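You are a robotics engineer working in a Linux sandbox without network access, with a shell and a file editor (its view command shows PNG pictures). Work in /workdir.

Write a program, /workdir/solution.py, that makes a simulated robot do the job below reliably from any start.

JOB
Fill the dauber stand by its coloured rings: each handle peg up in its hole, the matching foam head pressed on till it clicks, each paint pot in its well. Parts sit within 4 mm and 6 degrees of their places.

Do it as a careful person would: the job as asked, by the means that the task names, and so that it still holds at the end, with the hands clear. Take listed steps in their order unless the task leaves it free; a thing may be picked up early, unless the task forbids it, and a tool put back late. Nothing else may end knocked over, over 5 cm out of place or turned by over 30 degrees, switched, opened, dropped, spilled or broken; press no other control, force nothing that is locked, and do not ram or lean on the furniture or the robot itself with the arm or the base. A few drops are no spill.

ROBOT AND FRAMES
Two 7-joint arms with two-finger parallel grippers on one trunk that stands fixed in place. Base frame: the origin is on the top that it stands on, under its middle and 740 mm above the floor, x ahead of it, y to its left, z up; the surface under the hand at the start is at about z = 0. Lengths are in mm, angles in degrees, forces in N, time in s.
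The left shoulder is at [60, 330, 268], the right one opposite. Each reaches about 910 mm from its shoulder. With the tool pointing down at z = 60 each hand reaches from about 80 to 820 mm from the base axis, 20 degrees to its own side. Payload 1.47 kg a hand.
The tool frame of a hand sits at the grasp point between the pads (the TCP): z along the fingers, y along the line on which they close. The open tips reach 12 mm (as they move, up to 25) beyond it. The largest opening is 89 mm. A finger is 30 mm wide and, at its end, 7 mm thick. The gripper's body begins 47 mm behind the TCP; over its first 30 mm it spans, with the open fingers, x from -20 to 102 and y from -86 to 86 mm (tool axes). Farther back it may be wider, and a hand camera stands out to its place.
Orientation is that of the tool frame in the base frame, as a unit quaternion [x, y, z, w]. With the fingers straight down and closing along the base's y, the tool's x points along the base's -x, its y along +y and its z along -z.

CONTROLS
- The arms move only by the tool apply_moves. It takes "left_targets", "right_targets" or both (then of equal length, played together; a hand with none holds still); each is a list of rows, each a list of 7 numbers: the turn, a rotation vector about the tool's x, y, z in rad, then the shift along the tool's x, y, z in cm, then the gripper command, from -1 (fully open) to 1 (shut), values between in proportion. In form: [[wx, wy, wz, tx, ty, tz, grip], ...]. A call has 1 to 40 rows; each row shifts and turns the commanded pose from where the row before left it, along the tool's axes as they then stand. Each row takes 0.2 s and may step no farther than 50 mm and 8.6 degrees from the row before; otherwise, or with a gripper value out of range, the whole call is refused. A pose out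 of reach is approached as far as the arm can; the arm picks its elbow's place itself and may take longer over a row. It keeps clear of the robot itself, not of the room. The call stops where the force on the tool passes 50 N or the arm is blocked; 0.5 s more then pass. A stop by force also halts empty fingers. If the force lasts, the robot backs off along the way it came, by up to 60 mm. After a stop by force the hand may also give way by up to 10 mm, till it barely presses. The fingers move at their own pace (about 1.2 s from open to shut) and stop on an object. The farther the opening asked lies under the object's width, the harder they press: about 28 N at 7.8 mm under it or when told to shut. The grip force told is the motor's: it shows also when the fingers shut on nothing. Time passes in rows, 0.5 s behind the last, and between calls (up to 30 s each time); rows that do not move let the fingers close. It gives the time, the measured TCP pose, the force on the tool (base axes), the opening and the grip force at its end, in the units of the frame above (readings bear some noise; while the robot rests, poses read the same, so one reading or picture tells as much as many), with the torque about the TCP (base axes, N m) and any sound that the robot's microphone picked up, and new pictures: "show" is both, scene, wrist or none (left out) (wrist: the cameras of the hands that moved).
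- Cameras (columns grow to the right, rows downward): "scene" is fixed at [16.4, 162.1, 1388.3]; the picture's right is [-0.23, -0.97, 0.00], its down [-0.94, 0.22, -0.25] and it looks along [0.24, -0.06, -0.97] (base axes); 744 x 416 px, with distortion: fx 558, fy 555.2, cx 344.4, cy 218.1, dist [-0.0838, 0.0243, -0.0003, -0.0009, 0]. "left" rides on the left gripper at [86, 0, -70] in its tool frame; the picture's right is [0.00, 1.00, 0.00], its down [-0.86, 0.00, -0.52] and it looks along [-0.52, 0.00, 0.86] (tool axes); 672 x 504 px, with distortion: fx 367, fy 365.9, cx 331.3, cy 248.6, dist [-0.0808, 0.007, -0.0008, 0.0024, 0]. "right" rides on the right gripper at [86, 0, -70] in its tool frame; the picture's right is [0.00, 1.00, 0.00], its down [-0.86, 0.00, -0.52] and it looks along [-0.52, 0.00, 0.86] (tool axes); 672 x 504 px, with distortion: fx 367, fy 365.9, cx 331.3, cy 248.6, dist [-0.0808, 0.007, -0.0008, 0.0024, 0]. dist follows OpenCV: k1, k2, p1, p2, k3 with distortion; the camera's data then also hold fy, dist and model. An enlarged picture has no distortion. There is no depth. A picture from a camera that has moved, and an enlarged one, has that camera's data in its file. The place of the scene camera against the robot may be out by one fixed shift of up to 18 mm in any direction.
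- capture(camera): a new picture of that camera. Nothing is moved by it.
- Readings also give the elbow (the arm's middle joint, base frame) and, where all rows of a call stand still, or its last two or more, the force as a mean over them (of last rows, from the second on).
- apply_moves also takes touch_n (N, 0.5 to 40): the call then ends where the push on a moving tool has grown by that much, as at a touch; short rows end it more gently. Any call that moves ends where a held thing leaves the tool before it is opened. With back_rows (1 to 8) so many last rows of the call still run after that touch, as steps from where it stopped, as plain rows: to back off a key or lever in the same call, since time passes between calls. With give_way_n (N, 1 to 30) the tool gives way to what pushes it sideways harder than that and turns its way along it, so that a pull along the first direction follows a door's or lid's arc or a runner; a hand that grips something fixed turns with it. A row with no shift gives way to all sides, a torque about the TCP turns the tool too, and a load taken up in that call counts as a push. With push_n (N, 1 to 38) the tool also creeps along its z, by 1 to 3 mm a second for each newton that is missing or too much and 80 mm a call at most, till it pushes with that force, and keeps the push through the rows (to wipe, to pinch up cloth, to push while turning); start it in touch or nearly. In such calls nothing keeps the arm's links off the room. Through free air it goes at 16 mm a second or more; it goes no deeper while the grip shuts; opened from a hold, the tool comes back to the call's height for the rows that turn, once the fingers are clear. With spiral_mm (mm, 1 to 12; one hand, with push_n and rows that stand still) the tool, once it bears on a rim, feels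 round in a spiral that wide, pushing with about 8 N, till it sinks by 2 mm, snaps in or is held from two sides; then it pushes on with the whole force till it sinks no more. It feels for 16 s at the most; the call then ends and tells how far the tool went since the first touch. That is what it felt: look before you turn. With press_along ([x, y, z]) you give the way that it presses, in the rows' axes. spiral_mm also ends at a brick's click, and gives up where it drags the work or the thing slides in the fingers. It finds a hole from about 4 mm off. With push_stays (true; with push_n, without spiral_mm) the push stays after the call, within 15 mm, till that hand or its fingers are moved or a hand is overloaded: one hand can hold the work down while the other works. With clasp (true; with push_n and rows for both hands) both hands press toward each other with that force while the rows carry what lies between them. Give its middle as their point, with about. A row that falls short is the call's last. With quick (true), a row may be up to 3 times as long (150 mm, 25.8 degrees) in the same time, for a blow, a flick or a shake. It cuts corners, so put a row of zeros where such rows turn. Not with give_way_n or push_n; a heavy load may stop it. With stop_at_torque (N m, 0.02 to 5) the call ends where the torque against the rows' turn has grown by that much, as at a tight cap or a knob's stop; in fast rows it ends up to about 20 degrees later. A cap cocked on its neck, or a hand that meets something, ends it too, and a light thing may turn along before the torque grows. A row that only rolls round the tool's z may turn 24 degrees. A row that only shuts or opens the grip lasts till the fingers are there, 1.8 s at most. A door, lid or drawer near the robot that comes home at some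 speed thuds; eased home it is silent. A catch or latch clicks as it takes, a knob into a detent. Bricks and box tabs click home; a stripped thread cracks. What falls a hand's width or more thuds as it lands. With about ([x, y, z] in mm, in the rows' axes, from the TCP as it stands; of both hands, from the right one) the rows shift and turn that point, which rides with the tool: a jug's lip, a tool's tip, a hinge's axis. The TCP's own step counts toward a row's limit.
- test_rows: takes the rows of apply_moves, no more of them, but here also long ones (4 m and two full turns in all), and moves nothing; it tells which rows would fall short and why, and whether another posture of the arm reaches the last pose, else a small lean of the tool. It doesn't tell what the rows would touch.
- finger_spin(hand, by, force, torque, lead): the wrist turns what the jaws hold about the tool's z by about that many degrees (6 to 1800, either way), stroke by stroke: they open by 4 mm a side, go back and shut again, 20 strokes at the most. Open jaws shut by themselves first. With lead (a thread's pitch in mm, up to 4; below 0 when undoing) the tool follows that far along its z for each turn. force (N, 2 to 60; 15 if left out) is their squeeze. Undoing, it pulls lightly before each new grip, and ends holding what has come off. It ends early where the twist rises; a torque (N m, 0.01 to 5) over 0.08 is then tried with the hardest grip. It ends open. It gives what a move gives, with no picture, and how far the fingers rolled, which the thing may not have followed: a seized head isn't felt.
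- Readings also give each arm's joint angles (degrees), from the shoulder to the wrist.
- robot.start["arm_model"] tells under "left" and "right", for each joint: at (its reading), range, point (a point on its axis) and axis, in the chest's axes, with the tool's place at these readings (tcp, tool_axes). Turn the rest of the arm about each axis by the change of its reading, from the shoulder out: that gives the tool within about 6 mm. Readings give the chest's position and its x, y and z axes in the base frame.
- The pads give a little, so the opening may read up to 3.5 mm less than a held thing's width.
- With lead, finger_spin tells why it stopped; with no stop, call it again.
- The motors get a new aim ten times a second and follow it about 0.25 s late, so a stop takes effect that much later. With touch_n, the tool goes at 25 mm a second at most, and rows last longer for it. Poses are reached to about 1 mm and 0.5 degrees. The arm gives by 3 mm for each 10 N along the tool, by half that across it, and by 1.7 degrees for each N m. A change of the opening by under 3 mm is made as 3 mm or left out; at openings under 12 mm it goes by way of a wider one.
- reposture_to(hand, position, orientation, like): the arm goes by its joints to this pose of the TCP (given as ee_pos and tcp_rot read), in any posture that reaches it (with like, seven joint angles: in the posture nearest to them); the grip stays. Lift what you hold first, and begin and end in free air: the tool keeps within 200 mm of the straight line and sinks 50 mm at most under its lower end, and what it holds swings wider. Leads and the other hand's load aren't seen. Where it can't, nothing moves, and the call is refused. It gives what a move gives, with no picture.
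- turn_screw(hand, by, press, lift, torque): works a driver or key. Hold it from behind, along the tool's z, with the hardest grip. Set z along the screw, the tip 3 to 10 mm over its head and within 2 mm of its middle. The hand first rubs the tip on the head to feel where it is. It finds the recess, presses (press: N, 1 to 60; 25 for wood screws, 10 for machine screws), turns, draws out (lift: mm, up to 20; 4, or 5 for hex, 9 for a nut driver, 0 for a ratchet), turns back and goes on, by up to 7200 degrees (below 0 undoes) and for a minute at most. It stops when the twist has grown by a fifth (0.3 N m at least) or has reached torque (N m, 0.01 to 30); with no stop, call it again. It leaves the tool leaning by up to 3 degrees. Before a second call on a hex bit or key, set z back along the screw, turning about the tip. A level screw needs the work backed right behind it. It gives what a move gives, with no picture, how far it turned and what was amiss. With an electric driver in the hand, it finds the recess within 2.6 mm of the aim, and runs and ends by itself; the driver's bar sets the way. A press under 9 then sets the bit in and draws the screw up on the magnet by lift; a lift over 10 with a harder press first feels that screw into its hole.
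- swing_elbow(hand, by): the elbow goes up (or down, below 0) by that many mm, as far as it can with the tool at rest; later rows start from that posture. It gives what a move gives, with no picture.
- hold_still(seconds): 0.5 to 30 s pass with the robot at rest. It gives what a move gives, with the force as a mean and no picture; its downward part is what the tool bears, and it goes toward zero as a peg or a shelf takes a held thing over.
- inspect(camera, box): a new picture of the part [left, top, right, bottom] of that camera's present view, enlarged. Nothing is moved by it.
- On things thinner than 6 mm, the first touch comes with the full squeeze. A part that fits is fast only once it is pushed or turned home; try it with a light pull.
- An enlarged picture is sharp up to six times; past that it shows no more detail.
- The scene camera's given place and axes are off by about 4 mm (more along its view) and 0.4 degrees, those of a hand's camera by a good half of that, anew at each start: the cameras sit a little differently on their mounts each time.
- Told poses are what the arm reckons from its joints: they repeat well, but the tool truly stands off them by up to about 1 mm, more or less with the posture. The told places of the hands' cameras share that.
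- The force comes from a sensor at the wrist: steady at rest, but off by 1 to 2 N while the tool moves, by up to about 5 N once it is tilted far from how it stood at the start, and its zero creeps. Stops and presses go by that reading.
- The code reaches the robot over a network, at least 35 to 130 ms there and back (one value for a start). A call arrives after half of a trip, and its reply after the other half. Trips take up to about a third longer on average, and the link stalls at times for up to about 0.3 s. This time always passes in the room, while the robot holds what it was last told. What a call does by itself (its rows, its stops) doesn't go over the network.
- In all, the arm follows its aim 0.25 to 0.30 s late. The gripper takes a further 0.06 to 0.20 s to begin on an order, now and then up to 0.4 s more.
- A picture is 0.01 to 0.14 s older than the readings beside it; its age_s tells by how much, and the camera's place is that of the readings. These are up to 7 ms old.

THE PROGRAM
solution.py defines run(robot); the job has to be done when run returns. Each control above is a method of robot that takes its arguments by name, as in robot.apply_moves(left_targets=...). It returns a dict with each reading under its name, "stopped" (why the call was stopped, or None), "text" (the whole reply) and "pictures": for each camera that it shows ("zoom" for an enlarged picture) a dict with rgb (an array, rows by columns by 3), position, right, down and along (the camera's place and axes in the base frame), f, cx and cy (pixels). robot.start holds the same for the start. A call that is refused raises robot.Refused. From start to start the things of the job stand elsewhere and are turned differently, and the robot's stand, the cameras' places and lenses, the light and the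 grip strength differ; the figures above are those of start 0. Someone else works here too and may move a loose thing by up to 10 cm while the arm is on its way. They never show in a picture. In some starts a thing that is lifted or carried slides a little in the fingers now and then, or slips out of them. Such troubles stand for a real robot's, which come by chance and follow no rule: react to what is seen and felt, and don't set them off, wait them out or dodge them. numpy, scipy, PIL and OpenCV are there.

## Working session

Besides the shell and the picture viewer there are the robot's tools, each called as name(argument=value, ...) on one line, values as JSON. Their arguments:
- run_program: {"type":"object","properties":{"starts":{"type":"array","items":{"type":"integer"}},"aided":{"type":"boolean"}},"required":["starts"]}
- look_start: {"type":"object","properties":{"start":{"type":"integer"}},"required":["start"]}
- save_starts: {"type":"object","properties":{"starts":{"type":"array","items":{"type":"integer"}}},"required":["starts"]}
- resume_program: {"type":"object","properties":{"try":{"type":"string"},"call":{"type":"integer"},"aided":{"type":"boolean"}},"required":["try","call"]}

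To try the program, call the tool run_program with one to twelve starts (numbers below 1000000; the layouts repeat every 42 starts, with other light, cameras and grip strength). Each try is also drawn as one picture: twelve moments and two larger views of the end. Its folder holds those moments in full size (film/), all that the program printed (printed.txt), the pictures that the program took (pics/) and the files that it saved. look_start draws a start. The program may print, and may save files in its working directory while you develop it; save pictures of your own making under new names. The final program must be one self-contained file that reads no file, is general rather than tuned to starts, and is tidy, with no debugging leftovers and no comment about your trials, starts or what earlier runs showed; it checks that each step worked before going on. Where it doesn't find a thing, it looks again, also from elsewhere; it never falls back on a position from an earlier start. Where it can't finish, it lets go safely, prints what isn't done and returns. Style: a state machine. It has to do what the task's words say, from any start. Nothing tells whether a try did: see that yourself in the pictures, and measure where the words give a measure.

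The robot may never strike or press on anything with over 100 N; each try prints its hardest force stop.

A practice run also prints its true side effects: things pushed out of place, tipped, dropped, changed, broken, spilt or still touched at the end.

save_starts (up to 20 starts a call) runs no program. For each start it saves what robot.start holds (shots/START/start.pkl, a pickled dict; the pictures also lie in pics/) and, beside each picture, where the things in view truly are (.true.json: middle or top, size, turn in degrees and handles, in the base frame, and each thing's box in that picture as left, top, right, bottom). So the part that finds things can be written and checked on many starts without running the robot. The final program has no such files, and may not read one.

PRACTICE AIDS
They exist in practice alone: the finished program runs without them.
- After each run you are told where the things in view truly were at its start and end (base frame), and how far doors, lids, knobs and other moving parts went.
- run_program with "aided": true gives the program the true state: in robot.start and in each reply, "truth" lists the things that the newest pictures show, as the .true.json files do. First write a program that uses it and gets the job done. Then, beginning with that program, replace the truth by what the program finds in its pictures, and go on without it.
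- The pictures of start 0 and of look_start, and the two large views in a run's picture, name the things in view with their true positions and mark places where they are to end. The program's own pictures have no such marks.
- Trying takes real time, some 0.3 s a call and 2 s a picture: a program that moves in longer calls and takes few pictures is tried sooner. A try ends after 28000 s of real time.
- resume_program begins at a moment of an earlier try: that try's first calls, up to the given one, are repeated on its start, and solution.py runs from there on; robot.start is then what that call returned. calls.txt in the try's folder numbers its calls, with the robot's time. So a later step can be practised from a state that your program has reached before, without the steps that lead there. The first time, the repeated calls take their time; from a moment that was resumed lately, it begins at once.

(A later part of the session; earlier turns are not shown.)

```bash
cd /workdir; cat src/p6_job.py
```

```text
# ---------------------------------------------------------------------------------------- the job

class State(Enum):
    SURVEY = auto()         # find the stand and the board
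    SWEEP = auto()          # calibrate the cameras on the stand's rings, and look for the parts
    CHOOSE = auto()         # the next part: handles, then heads, then pots
    SEARCH = auto()         # look for a missing part from more sides
    APPROACH = auto()       # hover at the part and measure it
    GRASP = auto()
    CARRY = auto()
    ALIGN = auto()          # measure the part in the hand against its place
    INSERT = auto()
    SET_DOWN = auto()       # on a free spot, to take the part anew
    RELEASE = auto()        # let go and see that the part stays
    RECOVER = auto()
    GIVE_UP = auto()        # put down a part that can be brought nowhere
    INSPECT = auto()        # look over the filled stand
    FINISH = auto()
    DONE = auto()


class Job:
    SETBACKS = 8                # after so many, a part is given up
    TURNS = 14                  # and after so many turns
    OVERSHOOT = 16.0            # how far past its place a part is lowered, should it not bear before
    FEELERS = np.vstack([np.zeros(3), 1.15 * circle(6), [[2.4, 0.0, 0.0], [-2.4, 0.0, 0.0]]])
    SURVEY_Y = {"right": (-220.0, -100.0, -340.0), "left": (220.0, 100.0, 160.0)}

    def __init__(self, robot):
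        self.rig = Rig(robot)
        self.room = self.rig.room
        self.room.parts = {(kind, colour): Part(kind, colour) for kind in KINDS for colour in range(len(COLOURS))}
        self.eyes = Eyes(self.room)
        self.planner = Planner(self.rig, self.eyes)
        self.hand, self.parked = "right", set()
        self.pictures = []                      # of the survey and the sweep
        self.surveyed = False
        self.inspections = 0
        self.setbacks, self.turns = Counter(), Counter()    # by part; under None, of the survey
        self.failures = defaultdict(Counter)                # by part: the hands and pitches that failed to take it
        self.part = self.plan = self.way = None
        self.held = None                        # the part's pose in the tool's frame, while it is held
        self.errand = None
        self.retries = self.misfits = 0         # since the part was gripped: all setbacks, and those at its place

    def run(self):
        state = State.SURVEY
        while state is not State.DONE:
            state = self.step(state)

    def step(self, state):
        try:
            return getattr(self, state.name.lower())()
        except Setback as setback:
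            print(f"{state.name.lower()}: {setback}")
            return State.DONE if state is State.FINISH else State.RECOVER

    # -- looking and making room

    def look(self):
        hand, rig = self.hand, self.rig
        data = rig.photograph(hand)
        return Picture(data, self.eyes.cameras[hand], rig.measured(hand).p, rig.width(hand))

    def view(self, target, yaw, distance=300.0, slants=(22.0, 35.0, 10.0)):
        """A picture of a target, from as near to a side as the arm can get."""
        mount, poses, penalties = self.eyes.cameras[self.hand].mount, [], []
        if self.held is None:
            self.rig.opening[self.hand] = FULL_OPENING
        for rank, slant in enumerate(slants):
            for aside in (0, 20, -20, 40, -40, 70, -70, 110, -110, 180):
                R = tool_axes(yaw + aside, slant - Camera.TILT)
                poses.append(Pose(target - R @ (mount.p + distance * mount.R[:, 2]), R))
                penalties.append(0.25 * abs(aside) + 3.0 * rank)
        self.rig.go_to_any(self.hand, poses, penalties)
        return self.look()

    def views(self, targets, distance=300.0):
        """Pictures of those (target, yaw) that can be had, each by the hand on its side."""
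        for target, yaw in targets:
            try:
                self.use(self.hands_for(target)[0])
                yield self.view(target, yaw, distance)
            except Setback as setback:
                print(f"a view is left out: {setback}")

    def vantages(self, hand):
        """Targets that cover a hand's half of the table: its end of the board, and the strip by the robot."""
        side = 1.0 if hand == "left" else -1.0
        end = np.append(self.room.board.xy + [0.0, side * 300.0], 30.0)
        return [(end, 180.0), (end, 180.0 - side * 110.0), (np.array([80.0, side * 140.0, 30.0]), 180.0)]

    def hands_for(self, point):
        """Both hands, the one that suits a point better first."""
        y = point[1] + (70.0 if self.hand == "left" else -70.0)
        return HANDS if y > 0 else HANDS[::-1]

    def park(self, hand):
        rig, (_, wall) = self.rig, self.room.wall_limits()
        ys = (min(wall - 165.0, 560.0), wall - 215.0) if hand == "left" else (-560.0, -500.0)
        poses = [Pose(np.array([x, y, 320.0]), tool_axes(yaw)) for y in ys for x in (330.0, 380.0)
                 for yaw in range(0, 360, 45)]
        rig.opening[hand] = FULL_OPENING
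        rig.go_to_any(hand, poses, np.arange(len(poses)) // 8)
        self.parked.add(hand)

    def use(self, hand):
        other = HANDS[hand == "left"]
        if other not in self.parked:
            self.park(other)
        self.parked.discard(hand)
        self.hand = hand

    # -- getting to know the table

    def survey(self):
        """Each hand looks down from high above its half; the right one then makes room for the left."""
        self.pictures = []
        for hand in HANDS[::-1]:
            if hand == "left" or self.setbacks[None]:
                self.use(hand)
            y = self.SURVEY_Y[hand][self.setbacks[None] % 3]
            self.rig.go_to_any(hand, [Pose(np.array([400.0, y + aside, z]), tool_axes(180.0, -14.0))
                                      for aside in (0.0, -50.0, -100.0, -150.0, -200.0) for z in (350.0, 320.0)])
            self.pictures.append(self.look())
        if not self.eyes.find_stand(self.pictures):
            raise Setback("the stand is not in view")
        self.eyes.find_board(self.pictures)
        return State.SWEEP

    def sweep(self):
        for hand, yaws in (("left", (180.0, 110.0, 40.0)), ("right", (180.0, 250.0, 320.0))):
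            self.use(hand)
            middle = np.append(self.room.stand.xy, 40.0)
            pictures = [self.view(middle, yaw, 290.0, (20.0, 28.0)) for yaw in yaws]
            if not self.eyes.calibrate(self.eyes.cameras[hand], pictures):
                raise Setback("the views of the stand's rings don't agree")
            self.pictures += [*pictures, *self.views(self.vantages(hand))]
            for picture in self.pictures:
                picture.classify()
            self.eyes.find_board(self.pictures)
        self.eyes.scan(self.pictures)
        self.pictures, self.surveyed = [], True
        return State.CHOOSE

    def is_due(self, part):
        """Whether a part is still to be placed and can be."""
        if part.placed or self.setbacks[part] >= self.SETBACKS or self.turns[part] >= self.TURNS:
            return False
        return part.kind != "head" or self.room.parts["handle", part.colour].placed

    def choose(self):
        due = [part for part in self.room.parts.values() if self.is_due(part)]
        if not due:
            self.part = None
            return State.INSPECT

        def rank(part):
            setbacks = self.setbacks[part]
            turn_of_kind = KINDS.index(part.kind) + len(KINDS) * (setbacks >= self.SETBACKS // 2)
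            if not part.score:      # a part whose place is unknown could be in the way of any other
                return (-1 if setbacks < 2 else turn_of_kind), setbacks, 0, 0.0
            distance = math.dist(part.middle, self.rig.aim[self.hand].p)
            return turn_of_kind, setbacks, self.hands_for(part.middle)[0] != self.hand, distance

        self.part, self.plan = min(due, key=rank), None
        self.turns[self.part] += 1
        return State.APPROACH if self.part.score else State.SEARCH

    def search(self):
        """Look where the part was last, then all over the table, from other sides each time."""
        part, turn_by = self.part, 75.0 * self.setbacks[self.part]
        targets = [] if part.pose is None else [(np.append(part.middle[:2], 30.0), yaw) for yaw in (180.0, 70.0, 290.0)]
        for hand in (self.hand, HANDS[self.hand == "left"]):
            side = 1.0 if hand == "left" else -1.0
            spots = ((90.0, 110.0), (90.0, 380.0), (-110.0, 380.0), (-170.0, 130.0))
            targets += [(np.append(self.room.board.xy + [x, side * y], 30.0), 200.0) for x, y in spots]
            targets += [(np.array([60.0, side * y, 30.0]), 200.0) for y in (130.0, 480.0)]
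        for picture in self.views([(target, yaw + turn_by) for target, yaw in targets], 260.0):
            self.eyes.review(picture)
            if part.score or self.is_home(part, picture, Eyes.AGREED):
                return State.CHOOSE
        raise Setback(f"the {part.name} is nowhere to be seen")

    def is_home(self, part, picture, least):
        """Whether a picture shows a part in its place; a head counts only once it has clicked."""
        find, share = self.eyes.at_home(part, picture)
        if share > 0.4 and find.score >= least and (part.kind != "head" or part.clicked):
            part.adopt(find, [])
            part.placed = True
        return part.placed

    # -- one part

    def approach(self):
        part, rig, grip = self.part, self.rig, GRIPS[self.part.kind]
        self.plan = self.planner.plan(part, self.hands_for(part.middle), self.failures[part])
        self.use(self.plan.hand)
        rig.opening[self.hand] = grip.wide
        way = rig.travel(self.hand, self.planner.pick_ways(self.hand, part, self.plan.pitch))
        planned_at, planned_for, picture = part.middle, part.axis, self.look()
        there = self.eyes.examine(part, picture)
        self.eyes.review(picture)
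        if not there:
            print(f"the {part.name} is not where it was seen")
        if not there or angle_between(part.axis, planned_for) > 10.0:
            return State.CHOOSE
        goals, hovers, _ = self.planner.grasps(part, self.plan.pitch)
        if not len(goals.p):
            return State.CHOOSE
        raised = (goals.p - part.middle)[:, 2] - (way.goal.p - planned_at)[2]
        same = np.argmin(np.linalg.norm(goals.R - way.goal.R, axis=(1, 2)) + 0.01 * np.abs(raised))
        goal, hover = (Pose(poses.p[same], poses.R[same]) for poses in (goals, hovers))
        gaps = self.room.hand_clearance(between(hover, goal, 5), hand_balls(grip.wide), [part])
        if math.dist(goal.p, way.goal.p) > 15.0 or gaps.min() < 0.5:
            return State.CHOOSE
        self.way = Way(way.choice, goal, hover, way.posture, way.cost)
        return State.GRASP

    def holds(self):
        grip = GRIPS[self.part.kind]
        return grip.least < self.rig.width(self.hand) < grip.most

    def grasp(self):
        part, rig, hand, grip = self.part, self.rig, self.hand, GRIPS[self.part.kind]
        rig.must(rig.line(hand, self.way.hover), hand)
        reached = rig.line(hand, self.way.goal, touch_n=6.0)
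        if reached:
            rig.grip(hand, grip.tight)
        if not (reached and self.holds()):
            rig.grip(hand, grip.wide)
            rig.line(hand, self.way.hover)
            part.views = []
            raise Setback(f"the fingers {'missed' if reached else 'met something above'} the {part.name}")
        gripped = relative(rig.measured(hand), part.pose)
        R = frame_around(gripped.R[:, 2] * [1.0, 0.0, 1.0])     # the pads centre the part and set it straight
        self.note_held(Pose(placed(gripped, grip.height * UP) * [1.0, 0.0, 1.0] - grip.height * R[:, 2], R))
        if part.profile == "handle in socket":
            self.room.sockets.append(part.pose.p[:2])
        part.profile, part.pillars, part.views = part.kind, [], []
        self.errand, self.retries, self.misfits = self.plan.errand, 0, 0
        self.failures[part].clear()
        rig.must(rig.line(hand, self.way.hover, 20.0), hand)
        return State.CARRY

    def note_held(self, held):
        self.held = held
        self.rig.load[self.hand] = None if held is None else np.array(
            [[*placed(held, height * UP), radius] for height, radius in self.part.balls()])

    def carry(self):
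        if not self.holds():
            raise Setback(f"the {self.part.name} has slipped out")
        ways = self.planner.place_ways(self.hand, self.part, self.held, self.errand)
        self.way = self.rig.travel(self.hand, ways)
        return State.ALIGN

    def align(self):
        part, rig, hand = self.part, self.rig, self.hand
        floor = joined(self.way.goal, self.held)
        floor = placed(floor, part.solid.middle) - part.solid.rest_height(floor.R[:, 2]) * UP
        for _ in range(3):
            picture = self.look()
            if not self.holds():
                raise Setback(f"the {part.name} has slipped out")
            find = self.eyes.in_hand(part, picture, self.held, rig.width(hand))
            if find.score >= Eyes.LIKELY:
                self.note_held(find.pose)
            now = joined(picture.tool, self.held)
            if self.errand is Errand.HOME:
                picture.cover(placed(now, part.solid.rim_points))
                if not self.sees_place(picture):
                    return self.find_stand_again()
                floor = self.eyes.home_of(part).p
            R = picture.tool.R if self.errand.tilt else righting(now.R[:, 2]) @ picture.tool.R
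            goal = self.planner.setting(part, self.held, R, floor)
            hover = Pose(goal.p + GRIPS[part.kind].hover * UP, R)
            off = math.dist(hover.p, picture.tool.p)
            if off > 25.0:
                raise Setback(f"the {part.name} is far from where it was brought")
            self.way = Way(self.way.choice, goal, hover, self.way.posture, self.way.cost)
            if off < 4.0:
                break
            rig.must(rig.line(hand, hover), hand)
        return State.INSERT if self.errand is Errand.HOME or part.kind == "handle" else State.SET_DOWN

    def sees_place(self, picture):
        """Measure the stand, and for a head its peg; False if they aren't about where they were."""
        if not self.eyes.track_stand(picture):
            return False
        if self.part.kind == "head":
            handle = self.room.parts["handle", self.part.colour]
            find, _ = self.eyes.at_home(handle, picture)
            if find.score >= Eyes.GONE + 0.1:
                handle.put(find.pose)
        return True

    def find_stand_again(self):
        picture = self.view(np.append(self.room.stand.xy, 40.0), yaw_of(self.rig.aim[self.hand].R), 340.0)
        self.eyes.find_stand([picture])
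        raise Setback("the stand was not where it had been")

    def lower(self, aside, push):
        """Lower the held part till it bears, and tell how far it then is above where it should rest."""
        goal = self.way.goal
        self.rig.line(self.hand, Pose(goal.p + aside - self.OVERSHOOT * UP, goal.R), 3.0, touch_n=push)
        return self.rig.measured(self.hand).p[2] - goal.p[2]

    def insert(self):
        """Lower the part till it is home; where it meets a rim, lift it and try a little to each side."""
        part, rig, hand, goal, grip = self.part, self.rig, self.hand, self.way.goal, GRIPS[self.part.kind]
        rig.heard.clear()
        for aside in (1.0 + 0.5 * self.misfits) * self.FEELERS @ about_z(yaw_of(goal.R)).T:
            rig.sink_to(hand, Pose(goal.p + aside + (grip.depth + 4.0) * UP, goal.R))
            short = self.lower(aside, grip.push)
            bears = 3.0 - self.OVERSHOOT < short < grip.depth + 8.0
            is_in = bears and short < min(grip.depth / 2, 7.0)
            if part.kind == "head":
                if is_in and not rig.heard_click():
                    self.lower(aside, 1.8 * grip.push)
                is_in = part.clicked = rig.heard_click()
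            if is_in:
                return State.RELEASE
            if not (bears and self.holds()):
                break
        self.misfits += 1
        rig.line(hand, self.way.hover, 15.0)
        raise Setback(f"the {part.name} did not go home; it stopped {short:.0f} mm above its place")

    def set_down(self):
        short = self.lower(np.zeros(3), 4.0)
        if short > 12.0:
            self.rig.line(self.hand, self.way.hover, 15.0)
            raise Setback(f"something is under the {self.part.name}")
        return State.RELEASE

    def let_go(self):
        rig, hand = self.rig, self.hand
        self.part.put(joined(rig.measured(hand), self.held))
        rig.grip(hand, GRIPS[self.part.kind].wide)
        self.note_held(None)
        rig.must(rig.shift(hand, Rig.WITHDRAWAL * UP, 20.0), hand)

    def release(self):
        part, self.plan = self.part, None
        self.let_go()
        picture = self.look()
        if self.errand is Errand.HOME:
            if not self.is_home(part, picture, Eyes.GONE):
                part.lose()
                raise Setback(f"the {part.name} is not in its place")
        else:
            if part.kind == "handle":
                self.room.sockets = [xy for xy in self.room.sockets if math.dist(xy, part.pose.p[:2]) > SOCKET_RADIUS]
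            self.eyes.examine(part, picture)
        return State.CHOOSE

    def recover(self):
        """Count the setback, and take up the work at a step that fits how things now stand."""
        self.setbacks[self.part] += 1
        if self.part is None:
            return State.SURVEY if not self.surveyed and self.setbacks[None] < 5 else State.FINISH
        if self.held is None:
            if self.plan is not None:
                self.failures[self.part][self.plan.hand, self.plan.pitch] += 1
            return State.CHOOSE
        if not self.holds():
            below = joined(self.rig.measured(self.hand), self.held)
            self.part.put(Pose(np.append(below.p[:2], self.room.floor_at(below.p)), np.eye(3)))
            self.part.lose()
            self.note_held(None)
            return State.CHOOSE
        self.retries += 1
        if self.retries > 5:
            return State.GIVE_UP
        if self.errand is Errand.HOME and self.retries > 2:
            self.errand = Errand.STANDING
        return State.CARRY

    def give_up(self):
        """Put the held part down right where the hand is."""
        rig, hand = self.rig, self.hand
        try:
            rig.shift(hand, -rig.aim[hand].p[2] * UP, touch_n=4.0)
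        finally:
            self.let_go()
        return State.CHOOSE

    # -- the end

    def inspect(self):
        """See from two sides that all that was placed still is."""
        self.inspections += 1
        middle = np.append(self.room.stand.xy, 70.0)
        pictures = [self.view(middle, yaw, 300.0, (35.0, 22.0)) for yaw in (0.0, 120.0 if self.hand == "left" else 240.0)]
        if not any(self.eyes.track_stand(picture) for picture in pictures):
            self.eyes.find_stand(pictures)
        for part in self.room.parts.values():
            sightings = [self.eyes.at_home(part, picture) for picture in pictures] if part.placed else []
            scores = [find.score for find, share in sightings if share > 0.6]
            if scores and max(scores) < Eyes.GONE:
                print(f"the {part.name} is no longer in its place")
                part.lose()
        undone = any(self.is_due(part) for part in self.room.parts.values())
        return State.CHOOSE if undone and self.inspections < 3 else State.FINISH

    def finish(self):
        undone = [part.name for part in self.room.parts.values() if not part.placed]
        print("Not done: " + ", ".join(undone) if undone else "The stand is filled.")
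        self.park(self.hand)
        return State.DONE


def run(robot):
    Job(robot).run()
```

```bash
cd /workdir; cat src/p3_eyes.py
```

```text
# ---------------------------------------------------------------------------------------- finding things

# How each kind can come to rest: (profile, tilt of its axis, directions of the tilt to try).  The usual way is first.
RESTS = {"pot": [("pot", 0, 1), ("pot", 90, 16), ("pot", 180, 1)],
         "head": [("head", 0, 1), ("head", 88, 16), ("head", 167, 6)],
         "handle": [("handle in socket", 0, 1), ("handle", 87, 40)]}
EDGE_TILT = 18.0                    # of a part that stands half on the board

Find = namedtuple("Find", "score pose profile")
NOTHING = Find(0.0, None, None)
Seed = namedtuple("Seed", "pixel height rests")     # a pixel that may show the point at this height on a part's axis


class Part:
    def __init__(self, kind, colour):
        self.kind, self.colour, self.name = kind, colour, f"{MATERIALS[colour]} {kind}"
        self.shapes = {profile: Solid(PROFILES[profile], colour) for profile, _, _ in RESTS[kind]}
        self.solid = self.shapes[kind]
        self.pose, self.profile, self.pillars = None, kind, []
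        self.score = 0.0            # of the sighting that gave the pose; 0 while the pose is only a guess
        self.views = []             # pictures that showed it at this pose
        self.placed = False
        self.clicked = False        # of a head: it was heard to snap onto its peg

    @property
    def middle(self):
        return placed(self.pose, self.solid.middle)

    @property
    def axis(self):
        return self.pose.R[:, 2]

    @property
    def tilt(self):
        return angle_between(self.axis, UP)

    @property
    def sure(self):
        """Whether one picture showed it plainly, or several agree."""
        return self.score >= (Eyes.SURE if len(self.views) < 2 else Eyes.AGREED)

    def balls(self):
        """Balls along the axis that wrap the part: (height, radius)."""
        if self.kind == "handle":
            return np.array([(h, 7.0) for h in range(5, 80, 10)] + [(82.0, 11.0), (92.0, 6.0)])
        return np.array([(14.0, 21.5), (self.solid.length - 15.0, 22.0)])

    def put(self, pose):
        """Note where the part is, and the upright cylinders that it takes up."""
        self.pose = pose
        if self.tilt > 8.0:
            spots = ((placed(pose, h * UP), r) for h, r in self.balls())
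            self.pillars = [(x, y, r, z - r, z + r) for (x, y, z), r in spots]
            return
        bands = [(0, self.solid.length, self.solid.radius)]
        if self.kind == "handle":
            bands = [(0, 79, 6.5), (79, COLLAR_TOP, 10.5), (COLLAR_TOP, self.solid.length, 4.5)]
        if self.profile == "handle in socket":
            bands.append((0, SOCKET_TOP - BOARD_TOP, SOCKET_RADIUS))
        self.pillars = [(*placed(pose, (low + high) / 2 * UP)[:2], r, pose.p[2] + low, pose.p[2] + high)
                        for low, high, r in bands]

    def adopt(self, find, views):
        self.score, self.profile, self.views = find.score, find.profile, views
        self.put(find.pose)

    def lose(self):
        self.score, self.views, self.placed = 0.0, [], False


def moved(pose, pivot, x):
    """A pose shifted by x[:3] and tipped by x[3:5] degrees about a point of its own."""
    R = pose.R @ turn(np.radians([x[3], x[4], 0.0]))
    return Pose(placed(pose, pivot) + x[:3] - R @ pivot, R)


def blobs(picture, material, areas):
    """The middle pixels of those patches of a material whose area in mm2 lies in a range."""
    mask = ((picture.likeness[..., material] > 0.5) & picture.free).astype(np.uint8)
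    _, _, stats, centres = cv2.connectedComponentsWithStats(cv2.morphologyEx(mask, cv2.MORPH_OPEN, np.ones((2, 2))))
    sight = picture.at_height(np.nan_to_num(centres), 30.0) - picture.pose.p
    sizes = stats[:, cv2.CC_STAT_AREA] * ((sight @ picture.pose.R[:, 2]) / picture.focal[0]) ** 2
    return centres[1:][(sizes[1:] > areas[0]) & (sizes[1:] < areas[1])]


def pale_balls(picture, points, radius):
    """The pixels of those points around which the picture best shows the outline of a pale ball."""
    pixels = picture.project(points)
    points = points[picture.lookup(picture.free, pixels) & (picture.looks_like(WHITE, pixels) > 0.3)]
    if not len(points):
        return []
    sight = unit(points - picture.pose.p)
    one = unit(np.cross(sight, picture.pose.R[:, 0]))
    rim = np.einsum("kj,jnc->nkc", circle(16)[:, :2], np.stack([one, np.cross(sight, one)]))
    width = max(2.5, 1.5 * picture.mm_per_pixel(points.mean(axis=0)))
    inside, outside = (picture.project(points[:, None] + (radius + side) * rim) for side in (-width, width))
    fitting = contrast(picture.lookup(picture.rgb, inside), picture.lookup(picture.rgb, outside))
    scores = (fitting * picture.looks_like(WHITE, inside) * picture.lookup(picture.free, outside)).mean(axis=1)
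    spots = []
    while len(spots) < 8 and scores.max() > 0.3:
        spots.append(points[scores.argmax()])
        scores[np.linalg.norm(points - spots[-1], axis=1) < 1.5 * radius] = 0.0
    return picture.project(np.reshape(spots, (-1, 3)))


def ring_evidence(picture, xs, ys, z, rim):
    """For each point of a grid and each colour, how well the picture shows a ring around it."""
    pixels, step = picture.project(level_grid(xs, ys, z)), xs[1] - xs[0]
    plan = picture.lookup(picture.likeness, pixels)
    distance = step * np.hypot(*np.mgrid[-12:13, -12:13])
    on, off = (np.maximum(0.0, 1.0 - np.abs(distance - radius) / step) for radius in (rim - 3.0, rim + 3.5))
    wood = cv2.filter2D(plan[..., WOOD], -1, off / off.sum())
    rings = np.stack([cv2.filter2D(plan[..., colour], -1, on / on.sum()) for colour in range(len(COLOURS))])
    return (wood * rings - 0.25) * picture.lookup(picture.free, pixels)


class Eyes:
    # Scores: taken as it is from one view, or from several; worth a closer look; not there.
    SURE, AGREED, LIKELY, GONE = 0.62, 0.53, 0.45, 0.25

    def __init__(self, room):
        self.room = room
        self.cameras = {hand: Camera() for hand in HANDS}
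        self.blanks = {kind: Part(kind, PAINTED) for kind in KINDS}
        self.ring_colours = [ANY] * len(SLOT_Y)
        self.phantoms = []          # where a part was thought to be, and wasn't

    def hidden(self, *skip):
        return lambda points, eye: self.room.hides(points, eye, skip)

    # -- the stand and the board

    @staticmethod
    def fit_place(shape, pictures, place, reaches, hidden=None, spread=(30.0, 30.0, 10.0)):
        def place_of(x):
            return Place(place.xy + x[:2], place.yaw + x[2])

        x = fit(shape, pictures, lambda x: place_of(x).pose, np.zeros(3), lambda x: x / spread, reaches, hidden)
        return place_of(x)

    def find_stand(self, pictures):
        """Look for the two rows of rings anywhere in some pictures; True if they are there."""
        step, best, place = 3.0, 0.0, None
        xs, ys = np.arange(-50.0, 750.0, step), np.arange(-650.0, 650.0, step)
        maps = [sum(ring_evidence(picture, xs, ys, z, rim) for picture in pictures) for _, z, rim in RINGS]
        rings = [([x, y, 0.0], evidence.max(axis=0) if colour == ANY else evidence[colour])
                 for y, colour in zip(SLOT_Y, self.ring_colours) for (x, _, _), evidence in zip(RINGS, maps)]
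        for yaw in np.arange(-180.0, 180.0, 2.0):
            total = sum(np.roll(evidence, -np.rint(about_z(yaw) @ centre / step).astype(int)[:2], (0, 1))
                        for centre, evidence in rings)
            if total.max() > best:
                i, j = np.unravel_index(total.argmax(), total.shape)
                best, place = total.max(), Place(np.array([xs[i], ys[j]]), yaw)
        if best < 1.5:
            return False
        self.room.move_stand(self.fit_place(ring_shape(self.ring_colours), pictures, place, (5, 2.5)))
        return True

    def track_stand(self, picture):
        """Follow a small move of the stand; False if the picture doesn't show it about where it was."""
        shape, hidden = ring_shape(self.ring_colours), self.hidden()
        place = self.fit_place(shape, [picture], self.room.stand, (8, 4, 2), hidden, (5.0, 5.0, 0.3))
        if Sighting(picture, shape, place.pose, hidden).score() < self.LIKELY:
            return False
        self.room.move_stand(place)
        return True

    def read_rings(self, pictures):
        """Tell each slot's colour; True if every ring was seen plainly."""
        votes = np.zeros((len(SLOT_Y), len(COLOURS)))
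        for picture in pictures:
            for x, z, rim in RINGS:
                centres = level_grid([x], SLOT_Y, z).reshape(-1, 1, 3)
                on, off = (picture.project(self.room.stand.to_base(centres + (rim + side) * circle(12)))
                           for side in (-3.0, 3.0))
                fitting = picture.lookup(picture.likeness, on)[..., :BLACK] * picture.looks_like(WOOD, off)[..., None]
                votes += ((fitting - 0.25) * picture.lookup(picture.free, on)[..., None]).mean(axis=1)
        slots, colours = linear_sum_assignment(-votes)
        if votes[slots, colours].min() > 0.5:
            self.ring_colours = list(colours)
        return ANY not in self.ring_colours

    def find_board(self, pictures):
        shape, stand = board_shape(), self.room.stand
        line = np.arange(-200.0, 201.0, 8.0)
        middles = stand.to_base(level_grid(line, line, 0.0).reshape(-1, 3))
        edges, R = select(shape.whole.edges, slice(None, None, 2)), about_z(stand.yaw)
        votes = np.zeros(len(middles))
        for picture in pictures:
            inside, outside = (picture.project(middles[:, None] + (edges.points + side * edges.across) @ R.T)
                               for side in (-7.0, 7.0))
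            fitting = picture.looks_like(WOOD, inside) * (1.0 - picture.looks_like(WOOD, outside))
            seen = picture.lookup(picture.free, inside) & picture.lookup(picture.free, outside)
            votes += ((fitting - 0.2) * seen).sum(axis=1)
        self.room.board = self.fit_place(shape, pictures, Place(middles[votes.argmax(), :2], stand.yaw), (8, 4))

    def calibrate(self, camera, pictures):
        """Find how a camera sits on its hand and renders white, from views of the rings; True if they agree."""
        stand, told, shape = self.room.stand, camera.told_mount, ring_shape([ANY] * len(SLOT_Y))

        def place_of(x):
            camera.mount = Pose(told.p + x[3:6], told.R @ turn(np.radians(x[6:9])))
            return Place(stand.xy + x[:2], stand.yaw + x[2])

        place = place_of(fit(shape, pictures, lambda x: place_of(x).pose, np.zeros(9),
                             lambda x: np.append(x[3:6] / 2.0, x[6:] / 0.2), (7, 4, 2, 2), self.hidden()))
        self.room.move_stand(place)
        if not self.read_rings(pictures):
            return False
        white_ring = [HOLE_X, SLOT_Y[self.ring_colours.index(WHITE)], HOLE_TOP] + (HOLE_RING - 4.0) * circle(24)
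        camera.cast = np.median([picture.cast + picture.lookup(picture.chroma, pixel) for picture in pictures
                                 for pixel in picture.project(place.to_base(white_ring))
                                 if picture.lookup(picture.free, pixel)], axis=0)
        for picture in pictures:
            picture.classify()
        shape = ring_shape(self.ring_colours)
        return all(Sighting(picture, shape, place.pose, self.hidden()).score() > self.SURE for picture in pictures)

    # -- loose parts

    def guesses(self, part, spot, rests):
        """The ways in which a part might rest near a spot: (profile, floor, axes)."""
        room = self.room
        for floor in {room.floor_at(near) for near in np.vstack([spot, spot + 14.0 * circle(6)])}:
            for profile, tilt, count in rests:
                yield profile, floor, math.sin(math.radians(tilt)) * circle(count) + math.cos(math.radians(tilt)) * UP
        if len(rests) > 1 and part.kind != "handle" and -28.0 < room.on_board_by(spot) < 8.0:
            outward = min(about_z(room.board.yaw + 90.0 * np.arange(4))[:, :, 0],
                          key=lambda way: room.on_board_by(spot + 10.0 * way))
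            yield part.kind, 0.0, [unit(UP + math.tan(math.radians(EDGE_TILT)) * outward)]

    def search(self, part, pictures, seed, reach=10.0):
        """The resting pose that fits best, within some mm of a seed in the first picture."""
        picture, finds = pictures[0], []
        spot = picture.at_height(seed.pixel, 30.0)[0]
        reach /= picture.mm_per_pixel(spot)

        def resting(shape, floor, axis, pixel):
            z = floor + shape.rest_height(axis) + (seed.height - shape.middle[2]) * axis[2]
            return Pose(picture.at_height(pixel, z)[0] - seed.height * axis, frame_around(axis))

        for profile, floor, axes in self.guesses(part, spot, seed.rests):
            shape, best = part.shapes[profile], NOTHING
            for axis in axes:
                sighting = Sighting(picture, shape, resting(shape, floor, axis, seed.pixel))
                shift, score = sighting.slide(reach, max(2.0, reach / 8)) if sighting.is_usable() else (None, 0.0)
                if score > best.score:
                    best = Find(score, resting(shape, floor, axis, seed.pixel + shift), profile)
            finds.append(best)
        least = max(0.22, 0.6 * max(find.score for find in finds))
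        finds = [self.settle(part, pictures, find) for find in finds if find.score > least]
        return max(finds, key=self.merit, default=NOTHING)

    def merit(self, find):
        """A find's score, weighed by whether the board's edge allows it to stand so."""
        foot, tilt = find.pose.p, angle_between(find.pose.R[:, 2], UP)
        inside = self.room.on_board_by(foot)
        if tilt < 5.0:
            return find.score + (0.03 if (inside > -3.0 if foot[2] > BOARD_TOP / 2 else inside < -13.0) else -0.15)
        return find.score - (0.15 if tilt < 45.0 and not -18.0 < inside < 6.0 else 0.0)

    def settle(self, part, pictures, find):
        """Refine a resting pose; the height and the tilt give only a little."""
        shape, tilt = part.shapes[find.profile], angle_between(find.pose.R[:, 2], UP)
        hidden = self.hidden(part)
        give = 0.3 if tilt < 5.0 else 2.0

        def pose_of(x):
            return moved(find.pose, shape.middle, x)

        def prior(x):
            tipped = x[3:] if tilt < 5.0 or tilt > 175.0 else [angle_between(pose_of(x).R[:, 2], UP) - tilt]
            return np.concatenate([x[:2] / 20.0, [x[2] / (0.5 * give)], np.divide(tipped, give), x[3:] / 30.0])

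        pose = pose_of(fit(shape, pictures, pose_of, np.zeros(5), prior, (5, 3, 2), hidden))
        sightings = [Sighting(picture, shape, pose, hidden) for picture in pictures]
        shares = np.array([sighting.share for sighting in sightings])
        score = np.dot([sighting.score() for sighting in sightings], shares) / max(shares.sum(), 1e-6)
        return Find(float(score * ramp(shares.max(), 0.25, 0.65)), pose, find.profile)

    def colour_of(self, kind, picture, find):
        """The colour that a picture shows on a find's painted faces, or None if it shows too little of them."""
        sighting = Sighting(picture, self.blanks[kind].shapes[find.profile], find.pose)
        pixels = sighting.patches[sighting.materials == PAINTED]
        if len(pixels) < 3:
            return None
        paint, woodiness = paint_and_wood(*np.median(picture.lookup(picture.chroma, pixels), axis=0))
        if kind == "handle":        # an upright shaft is lit by the board
            woodiness -= 0.16 * abs(find.pose.R[2, 2])
        if paint < 0.22:
            return GREEN if paint < -0.2 else WHITE
        return PURPLE if woodiness < -0.18 else PINK if woodiness < 0.18 else RED

    def seeds(self, part, picture):
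        """Where a picture might show a part, by its lid, its socket, its collar or its own colour."""
        rests = RESTS[part.kind]
        if part.kind == "pot":
            seeds = [Seed(pixel, 39.0, rests) for pixel in blobs(picture, BLACK, (120, 1800))]
        elif part.colour == PAINTED:
            seeds = [Seed(pixel, 14.0, rests[:1]) for pixel in blobs(picture, BROWN, (300, 1800))]
        elif part.kind == "handle":
            seeds = [Seed(pixel, 40.0, rests[1:]) for pixel in blobs(picture, part.colour, (300, 1400))]
            seeds += [Seed(pixel, 85.0, rests[1:]) for pixel in blobs(picture, WOOD, (80, 450))]
        elif part.colour == WHITE:
            grid = level_grid(*(np.arange(low, high, 3.0) for low, high in self.room.work_area()), 30.0)
            seeds = [Seed(pixel, 26.0, rests) for pixel in pale_balls(picture, grid.reshape(-1, 3), part.solid.radius)]
        else:
            seeds = [Seed(pixel, 26.0, rests) for pixel in blobs(picture, part.colour, (250, 2200))]
        return (seed for seed in seeds if self.is_vacant(picture, seed.pixel))

    def is_vacant(self, picture, pixel):
        """Whether a pixel looks, not too flatly, into the work area, and at nothing that is known to be there."""
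        room, spot = self.room, picture.at_height(pixel, 25.0)[0]
        low, high = np.transpose(room.work_area())
        if np.any(spot[:2] < low) or np.any(spot[:2] > high) or angle_between(picture.pose.p - spot, UP) > 62.0:
            return False
        if room.gap_to_robot(picture.at_height(pixel, 12.0)[0]) < 3.0:
            return False
        floor = room.floor_at(picture.at_height(pixel, WELL_TOP)[0])
        unsure = [part for part in room.parts.values() if not (part.sure or part.placed)]
        return not room.hides(picture.at_height(pixel, floor + 4.0), picture.pose.p, unsure)[0]

    def is_apart(self, part, find):
        """Whether a find is no piece of the robot, of the stand or of another part that has been seen."""
        room, middle = self.room, placed(find.pose, part.solid.middle)
        weaker = [other for other in room.parts.values() if other is part or other.score < 0.8 * find.score]
        if room.gap_to_robot(middle * [1.0, 1.0, 0.0]) < 10.0 or room.gap_to_things(middle[None], weaker)[0] < 3.0:
            return False
        doubtful = room.floor_at(middle) > BOARD_TOP or any(math.dist(middle, spot) < 20.0 for spot in self.phantoms)
        return find.score >= self.SURE or not doubtful

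    def scan(self, pictures):
        """Look in some pictures, taken one after the other, for the parts that have not been seen for sure."""
        parts = self.room.parts
        strays = [part for part in parts.values() if part.kind == "handle" and part.pose is not None]
        heads = [parts["head", colour] for colour in (GREEN, RED, PURPLE, PINK, WHITE)]
        for sought in (self.blanks["pot"], self.blanks["handle"], *strays, *heads):
            for picture in pictures:
                unsure = [part for part in parts.values() if part.kind == sought.kind and not part.sure
                          and not part.placed and sought.colour in (PAINTED, part.colour)]
                for seed in self.seeds(sought, picture) if unsure else ():
                    if all(part.sure for part in unsure):
                        break
                    find = self.search(sought, [picture], seed)
                    colour = self.colour_of(sought.kind, picture, find) if find.score >= self.LIKELY else None
                    part = parts.get((sought.kind, colour))
                    if part in unsure:
                        views = self.views_of(part, find, picture, pictures)
                        find = self.search(part, views, seed)
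                        if find.score > max(self.LIKELY, part.score) and self.is_apart(part, find):
                            part.adopt(find, views)

    def shows(self, picture, part, find):
        """Whether a picture has a free and near enough view of a find."""
        sighting = Sighting(picture, part.shapes[find.profile], find.pose, self.hidden(part))
        return sighting.share > 0.8 and picture.mm_per_pixel(find.pose.p) < 1.4

    def views_of(self, part, find, first, pictures):
        """The first picture and up to two more that show a find from other sides."""
        views = [first]
        for picture in sorted(pictures, key=lambda picture: picture.mm_per_pixel(find.pose.p)):
            apart = min(angle_between(view.pose.p - find.pose.p, picture.pose.p - find.pose.p) for view in views)
            if len(views) < 3 and apart > 12.0 and self.shows(picture, part, find):
                views.append(picture)
        return views

    def review(self, picture):
        """Give up the loose parts that a new picture plainly doesn't show where they were, and look for them."""
        for part in self.room.parts.values():
            find = Find(part.score, part.pose, part.profile)
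            if part.score and not part.placed and self.shows(picture, part, find):
                if Sighting(picture, part.shapes[part.profile], part.pose, self.hidden(part)).score() < self.LIKELY:
                    if self.settle(part, [picture], find).score < self.GONE:
                        part.lose()
        self.scan([picture])

    def examine(self, part, picture):
        """Measure a part closely, with the earlier views to tell how it rests; True if it is there."""
        seed = Seed(picture.project(part.middle), part.solid.middle[2], RESTS[part.kind])
        find, views = self.search(part, [picture], seed, 14.0), []
        if part.views:
            agreed = self.search(part, [picture, *part.views], seed, 14.0)
            if agreed.score > max(self.LIKELY, find.score - 0.2):
                find, views = self.settle(part, [picture], agreed), part.views
        if find.score < self.LIKELY or self.colour_of(part.kind, picture, find) not in (part.colour, None):
            self.phantoms.append(part.middle)
            part.lose()
            return False
        part.adopt(find, views or [picture])
        return True

    # -- parts in the hand and in the stand

    def home_of(self, part):
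        """The pose in which a part belongs."""
        if part.kind == "head":
            handle = self.room.parts["handle", part.colour]
            if handle.placed:
                return Pose(placed(handle.pose, COLLAR_TOP * UP), np.eye(3))
        x, z = {"handle": (HOLE_X, HOLE_FLOOR), "head": (HOLE_X, HOLE_FLOOR + COLLAR_TOP),
                "pot": (WELL_X, WELL_FLOOR)}[part.kind]
        return Pose(self.room.stand.to_base([x, SLOT_Y[self.ring_colours.index(part.colour)], z]), np.eye(3))

    def at_home(self, part, picture):
        """Fit a part where it belongs; a handle has some play in its hole."""
        home, hidden = self.home_of(part), self.hidden(part)
        spread = (0.4, 0.4, 0.1, 3.0, 3.0) if part.kind == "handle" else (2.0, 2.0, 0.3, 0.5, 0.5)
        pivot = (HOLE_TOP - HOLE_FLOOR) / 2 * UP
        x = fit(part.solid, [picture], lambda x: moved(home, pivot, x), np.zeros(5), lambda x: x / spread,
                (10, 5, 2), hidden)
        sighting = Sighting(picture, part.solid, moved(home, pivot, x), hidden)
        return Find(sighting.score(), sighting.pose, part.kind), sighting.share

    @staticmethod
    def in_hand(part, picture, held, width):
        """Measure a held part in the tool's frame, starting from where it was gripped; foam is squashed to the width."""
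        tool, pivot = picture.tool, part.solid.middle
        squash = np.diag([1.0, min(1.0, width / (2 * part.solid.radius)) if part.kind == "head" else 1.0, 1.0])

        def pose_of(x):
            pose = moved(held, pivot, x)
            return joined(tool, Pose(squash @ pose.p, squash @ pose.R))

        finds = []
        for slid in (0.0, 4.0, 9.0, 14.0, -5.0):
            start = np.append(-slid * held.R[:, 2], [0.0, 0.0])
            x = fit(part.solid, [picture], pose_of, start,
                    lambda x: np.append((x - start)[:3] @ held.R / (0.35, 0.5, 3.0), x[3:]), (9, 4, 2))
            score = Sighting(picture, part.solid, pose_of(x)).score() - 0.003 * abs(slid)
            finds.append(Find(score, moved(held, pivot, x), part.kind))
        return max(finds, key=lambda find: find.score)
```

```bash
cd /workdir; cat dev/sim.py dev/ed.py dev/d1.py; cat dev/trace.py; cat dev/tr.sh
```

```text
"""Offline check of the planning: kinematic stand-in + eyes that know the truth."""
import numpy as np,pickle,json,sys,os,time,math
sys.path.insert(0,'/workdir/dev')
def load():
    import glob
    S={'__name__':'sol'}; import types
    m=types.ModuleType('sol'); sys.modules['sol']=m
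    src=''.join(open(f).read() for f in sorted(glob.glob('/workdir/src/p*.py'))); open('/tmp/sol_%d.py'%os.getpid(),'w').write(src)
    exec(compile(src,'/tmp/sol_%d.py'%os.getpid(),'exec'),m.__dict__); return m
M=load(); globals().update({k:v for k,v in M.__dict__.items() if not k.startswith('__')})
NAME={'handle':'dauber handle','head':'foam head','pot':'paint pot'}
class Fake:
    class Refused(Exception): pass
    def __init__(s,n):
        s.start=pickle.load(open(f'/workdir/shots/{n}/start.pkl','rb')); s.th={}
        for c in ['scene','left','right']:
            for t in json.load(open(f'/workdir/shots/{n}/pics/000_{c}.true.json'))['things']: s.th[t['name']]=t
        s.r=dict(s.start); s.t=0; s.job=None
        s.arm={h:Arm(s.start['arm_model'][h],np.array(s.start['chest position'])) for h in HANDS}
        s.q={h:np.radians(s.start[h+'_joint angles']) for h in s.arm}; s.nrep=0; s.log=[]
        s.cmd={h:Pose(np.array(s.start[h+'_ee_pos']),Rotation.from_quat(s.start[h+'_tcp_rot']).as_matrix()) for h in s.arm}
    def rep(s,h,text=''):
        s.r=dict(s.r); s.r[h+'_ee_pos']=s.cmd[h].p.tolist(); s.r[h+'_tcp_rot']=Rotation.from_matrix(s.cmd[h].R).as_quat().tolist()
        s.r[h+'_joint angles']=np.degrees(s.q[h]).tolist(); s.r['time']=round(s.t,1); s.r['stopped']=None; s.r['text']=text; s.r[h+'_ft_force']=[0,0,0]; return s.r
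    def apply_moves(s,**k):
        h='left' if 'left_targets' in k else 'right'; j=s.job; stop=None; text=''
        for r in k[h+'_targets']:
            assert np.linalg.norm(r[:3])<.1501 and np.linalg.norm(r[3:6])<5,r
            p,R=s.cmd[h]; s.cmd[h]=Pose(p+R@np.array(r[3:6])*10,R@turn(r[:3])); s.t+=.2
            if 'touch_n' in k and j.held is not None and s.cmd[h].p[2]<j.way.goal.p[2]:
                s.cmd[h].p[2]=j.way.goal.p[2]; stop='the force on the tool changed by as much as was asked'; text='heard: snap' if j.part.kind=='head' else ''
            s.q[h]=s.arm[h].approach(s.q[h][None],s.cmd[h],3)[0][0]; w=(1-r[6])*44.5
            s.r[h+'_width']=max(w,{'handle':19.7,'head':34.3,'pot':34.1}[j.part.kind]) if j.part else w
            s.log.append((h,s.q[h].copy()))
            if stop: break
        s.t+=.6; r=s.rep(h,text); r['stopped']=stop; r['pictures']={h:None}; return r
    def hold_still(s,seconds): s.t+=seconds; return s.rep('left')
    def test_rows(s,**k): return {'text':'every row is in reach'}
    def reposture_to(s,hand,position,orientation,like):
        s.cmd[hand]=Pose(np.array(position),Rotation.from_quat(orientation).as_matrix()); q=np.radians(like)
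        s.t+=.7+np.degrees(abs(q-s.q[hand]).max())/50; s.q[hand]=q; s.nrep+=1; return s.rep(hand)
class Pic:
    def __init__(s,tool): s.tool=tool
    def cover(s,*a): pass
    def classify(s): pass
def make(n,seed=0,tweak=None):
    f=Fake(n); job=Job(f); f.job=job; rig,room,eyes=job.rig,job.room,job.eyes; th=f.th; rng=np.random.default_rng(seed+n)
    if tweak: tweak(th,rng)
    def look():
        rig.photograph(job.hand); return Pic(rig.measured(job.hand))
    job.look=look
    st=th.get('dauber stand') or {'centre':np.array(th['white dauber handle']['centre'])-[19,218,0],'yaw':-90}
    def find_stand(p): room.move_stand(Place(np.array(st['centre'][:2],float),st['yaw']+90.0)); return True
    def find_board(p): room.board=Place(room.stand.xy+[62.0,0],0.0)
    def calibrate(c,p): eyes.ring_colours=list(np.random.default_rng(n+seed).permutation(5)); return True
    def scan(p):
        for (kind,c),part in room.parts.items():
            t=th.get(f'{COLOURS[c]} {NAME[kind]}')
            if part.pose is not None: continue
            if t is None: t={'centre':[150,-130,21],'tilt':0}
            a=rng.uniform(0,2*np.pi); tl=np.radians(t['tilt']); ax=np.array([np.cos(a)*np.sin(tl),np.sin(a)*np.sin(tl),np.cos(tl)]); R=frame_around(ax)
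            part.adopt(Find(.9,Pose(np.array(t['centre'])-R@part.solid.middle,R),'handle in socket' if kind=='handle' and t['tilt']<5 else kind),[])
    def examine(part,p):
        ax=part.axis
        if part.tilt<5: ax=UP
        R=frame_around(ax); part.adopt(Find(.9,Pose(part.middle-R@part.solid.middle,R),'handle in socket' if part.kind=='handle' and part.tilt<5 else part.kind),[]); return True
    eyes.find_stand,eyes.find_board,eyes.calibrate,eyes.scan,eyes.examine=find_stand,find_board,calibrate,scan,examine
    eyes.review=lambda *a:None; eyes.track_stand=lambda p:True
    eyes.at_home=lambda part,p:(Find(.9,eyes.home_of(part),part.kind),1.0)
    eyes.in_hand=lambda part,p,held,w:Find(.9,held,part.kind)
    return f,job
def one(n,seed=0,verbose=False,tweak=None):
    f,job=make(n,seed,tweak); out=[]; M.print=lambda *a:(out.append(f'[{job.part.name if job.part else ""}] '+' '.join(a)),verbose and print('  >>',*a))
    plans=[]; p0=job.planner.plan
    def plan(*a):
        r=p0(*a); plans.append(f"{a[0].name.split()[1][:2]}:{r.hand[0]}{r.pitch:.0f}{'' if r.errand is Errand.HOME else r.errand.name[0]}"); return r
    job.planner.plan=plan
    t=time.process_time(); job.run()
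    from collections import Counter
    return f"{n} t {f.t:.0f} rep {f.nrep} cpu {time.process_time()-t:.0f} "+' '.join(plans)+''.join(f'\n      {c}x {m}' for m,c in Counter(out).items() if m!='[] The stand is filled.')
if __name__=='__main__':
    np.set_printoptions(precision=1,suppress=True,linewidth=200)
    from multiprocessing import Pool
    a=sys.argv[1:]; seed=int(os.environ.get('SEED',0))
    ns=range(42) if a==['all'] else list(map(int,a))
    def safe(n):
        try: return one(n,seed)
        except Exception:
            import traceback; return f'{n} '+traceback.format_exc()
    with Pool(2) as P:
        for r in P.imap(safe,ns): print(r.replace('ha:','').replace('he:','').replace('po:',''),flush=True)
def sub(f,a,b):
    f=f if '/' in f else __import__('glob').glob(f'/workdir/src/{f}*.py')[0]
    s=open(f).read(); assert s.count(a)==1,(f,a,s.count(a)); open(f,'w').write(s.replace(a,b))
def cut(f,a,b,new):
    f=f if '/' in f else __import__('glob').glob(f'/workdir/src/{f}*.py')[0]
    s=open(f).read(); i=s.index(a); j=s.index(b,i) if b else len(s); open(f,'w').write(s[:i]+new+s[j:])
from sim import *
import sim
np.set_printoptions(precision=0,suppress=True,linewidth=200)
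f,job=make(int(sys.argv[1])); rig=job.rig; room=job.room
t0=rig.travel
def why(h,q,path,ends=(0,)):
    arm=rig.arms[h]; P=arm.follow(q,path)
    if P is None:
        for k,(p,R) in enumerate(zip(*path)):
            q2,e=arm.approach(q[None],Pose(p,R),2); q2=q2[0]
            if e[0]>.03 or arm.slack(q2)<2 or np.abs(q2-q).max()>.6: return f'follow@{k}/{len(path.p)} e{e[0]:.2f} {np.degrees(q2)}'
            q=q2
    P=np.vstack([q,P]); ok=rig.is_clear(h,q,P[1:],ends)
    return f"{'OK' if ok else 'blocked'} hand {room.hand_clearance(arm.forward(P)[2],rig.hand_shape(h))} arm {rig.arm_clearance(h,P)}"
def travel(h,ways):
    try: return t0(h,ways)
    except Setback:
        print(job.part and job.part.name,h,len(ways),'q',np.degrees(rig.joints(h)),rig.aim[h].p,'yaw',round(yaw_of(rig.aim[h].R)))
        a=rig.aim[h]; print('  up',why(h,rig.joints(h),rig.path(a,[(Pose(np.append(a.p[:2],max(a.p[2]+1,290)),a.R),0)])))
        for w in ways[:2]:
            print(' way',round(w.cost),w.goal.p,round(yaw_of(w.goal.R)),np.degrees(w.posture))
            print('   ',[(z,len(list(rig.exits(h,w.hover,w.posture,z))),len(list(rig.exits(h,rig.aim[h],rig.joints(h),z)))) for z in (150,200,230,290,360)])
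            a=w.hover
            print('    direct',why(h,rig.joints(h),rig.path(rig.aim[h],[(a,0)]),(0,-1)))
            for R in (a.R,tool_axes(yaw_of(a.R))): print('    up',why(h,w.posture,rig.path(a,[(Pose(np.append(a.p[:2],230),R),0)])))
        sys.exit()
rig.travel=travel; job.run()


# ---- development trace (not part of the final program)
import time as _time, traceback as _tb
def run(robot):
    np.set_printoptions(precision=1,suppress=True,linewidth=200)
    F=open('trace.txt','w'); truth={}; n=[0]
    def log(*a): F.write(' '.join(map(str,a))+'\n'); F.flush()
    job=Job(robot); rig,eyes,room=job.rig,job.eyes,job.room
    def err(part,pose=None):
        name=f"{COLOURS[part.colour]} "+{'handle':'dauber handle','head':'foam head','pot':'paint pot'}[part.kind] if part.colour<5 else ''
        t=truth.get(name); pose=pose or part.pose
        if pose is None: return 'nopose'
        m=placed(pose,part.solid.middle); s=f"{m} tilt {angle_between(pose.R[:,2],UP):.1f}"
        return s+(f" ERR {m-t['centre']} /{t['tilt']}" if t else '')
    call0=rig.call
    def call(control,**k):
        r=call0(control,**k)
        for t in r.get('truth',[]) or []: truth[t['name']]=t
        h=job.hand; notes=[l for l in r['text'].splitlines() if l.startswith(('heard','note','spiral')) or 'out of reach' in l]
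        if r['stopped'] or notes or control!='apply_moves' or 'push_n' in k:
            log('    call',control,{a:b for a,b in k.items() if 'targets' not in a and a not in('position','orientation','like')},'t',r['time'],'stopped:',r['stopped'],notes,'z',rig.measured(h).p,'w',rig.width(h),'F',r[h+'_ft_force'])
            if 'push_n' in k: log('      ',r['text'][:300].replace('\n',' | '))
        return r
    rig.call=call
    tr0=robot.test_rows
    def in_reach(hand,path):
        t=tr0(**{hand+'_targets':rig.rows(hand,path)[:40]})['text']
        if 'every row' not in t: log('    test_rows',path.p[-1],t[:400])
        return 'every row is in reach' in t
    rig.in_reach=in_reach
    ph0=rig.photograph
    def ph(h):
        a=rig.aim[h]; d=ph0(h); n[0]+=1; m=rig.measured(h)
        log(f"    pic {n[0]} {h} tcp {m.p.tolist()} w {rig.width(h)} yaw {yaw_of(m.R):.0f} lean {math.degrees(math.asin(-m.R[2,0])):.0f} track {np.linalg.norm(a.p-m.p):.1f} {np.degrees(np.linalg.norm(rotvec_of(a.R.T@m.R))):.2f}"); return d
    rig.photograph=ph
    def wrap(o,name,f):
        g=getattr(o,name)
        def w(*a,**k):
            r=g(*a,**k); log('   ',name,f(r,*a)); return r
        setattr(o,name,w)
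    wrap(eyes,'examine',lambda r,p,pic:f"{r} {p.score:.2f} {p.profile} v{len(p.views)} {err(p)}")
    wrap(eyes,'in_hand',lambda r,p,pic,held,w:f"{r.score:.2f} foot {r.pose.p} was {held.p} axis {np.degrees(r.pose.R[:2,2])} was {np.degrees(held.R[:2,2])} {err(p,joined(pic.tool,r.pose))}")
    wrap(eyes,'at_home',lambda r,p,pic:f"{p.name} {r[0].score:.2f} share {r[1]:.2f} {err(p,r[0].pose)}")
    wrap(eyes,'track_stand',lambda r,pic:f"{r} {room.stand.xy.round(2).tolist()} {room.stand.yaw:.2f}")
    wrap(eyes,'calibrate',lambda r,c,pics:f"{r} {room.stand.xy.round(2).tolist()} {room.stand.yaw:.2f} mount {c.mount.p.round(3).tolist()} {np.degrees(rotvec_of(c.told_mount.R.T@c.mount.R)).round(4).tolist()} cast {c.cast.round(4).tolist()} board {room.board.xy.round(1).tolist()}")
    wrap(job.planner,'plan',lambda r,p,h,fl:f"{r.hand} pitch {r.pitch} {r.errand.name} cost {r.cost:.0f}")
    wrap(rig,'sink_to',lambda r,h,g:f"{rig.measured(h).p-g.p} t {rig.reading['time']}")
    sc0=eyes.scan; known={}
    def scan(pics):
        sc0(pics)
        for p in room.parts.values():
            k=(round(p.score,2),None if p.pose is None else tuple(p.middle.round()))
            if known.get(p)!=k and not p.placed and (p is not job.part or len(pics)>1 or not known.get(p,(0,))[0]): log('      seen',p.name,f"{p.score:.2f} v{len(p.views)}",err(p))
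            known[p]=k
    eyes.scan=scan
    st0=job.step
    def step(s):
        t=_time.process_time(); log(s.name,job.part.name if job.part else '',f"t {rig.reading['time']}")
        try: r=st0(s)
        except Exception: log(_tb.format_exc()); raise
        if r is State.RECOVER: log('  !! SETBACK')
        if _time.process_time()-t>6: log(f'    cpu {_time.process_time()-t:.0f}')
        return r
    job.step=step
    import builtins
    def pr(*a): log('  >>',*a); builtins.print(*a)
    globals()['print']=pr
    job.run(); log('END',rig.reading['time'],'cpu',_time.process_time())
#!/bin/sh
sed -e 's/stopped in row \([0-9]*\) ([a-z]* hand): the force on the tool changed by as much as was asked; the commanded pose now lies on the row.s line, as far along as the tool got/TOUCH\1/' -e 's/call apply_moves//' -e 's/ \+/ /g' -e 's/tcp \[/[/' "$@" | grep -v -e '^CHOOSE' -e '^CARRY' -e '^GRASP' -e '^ALIGN' -e '^INSERT' -e '^RELEASE' -e '^ cpu'
```

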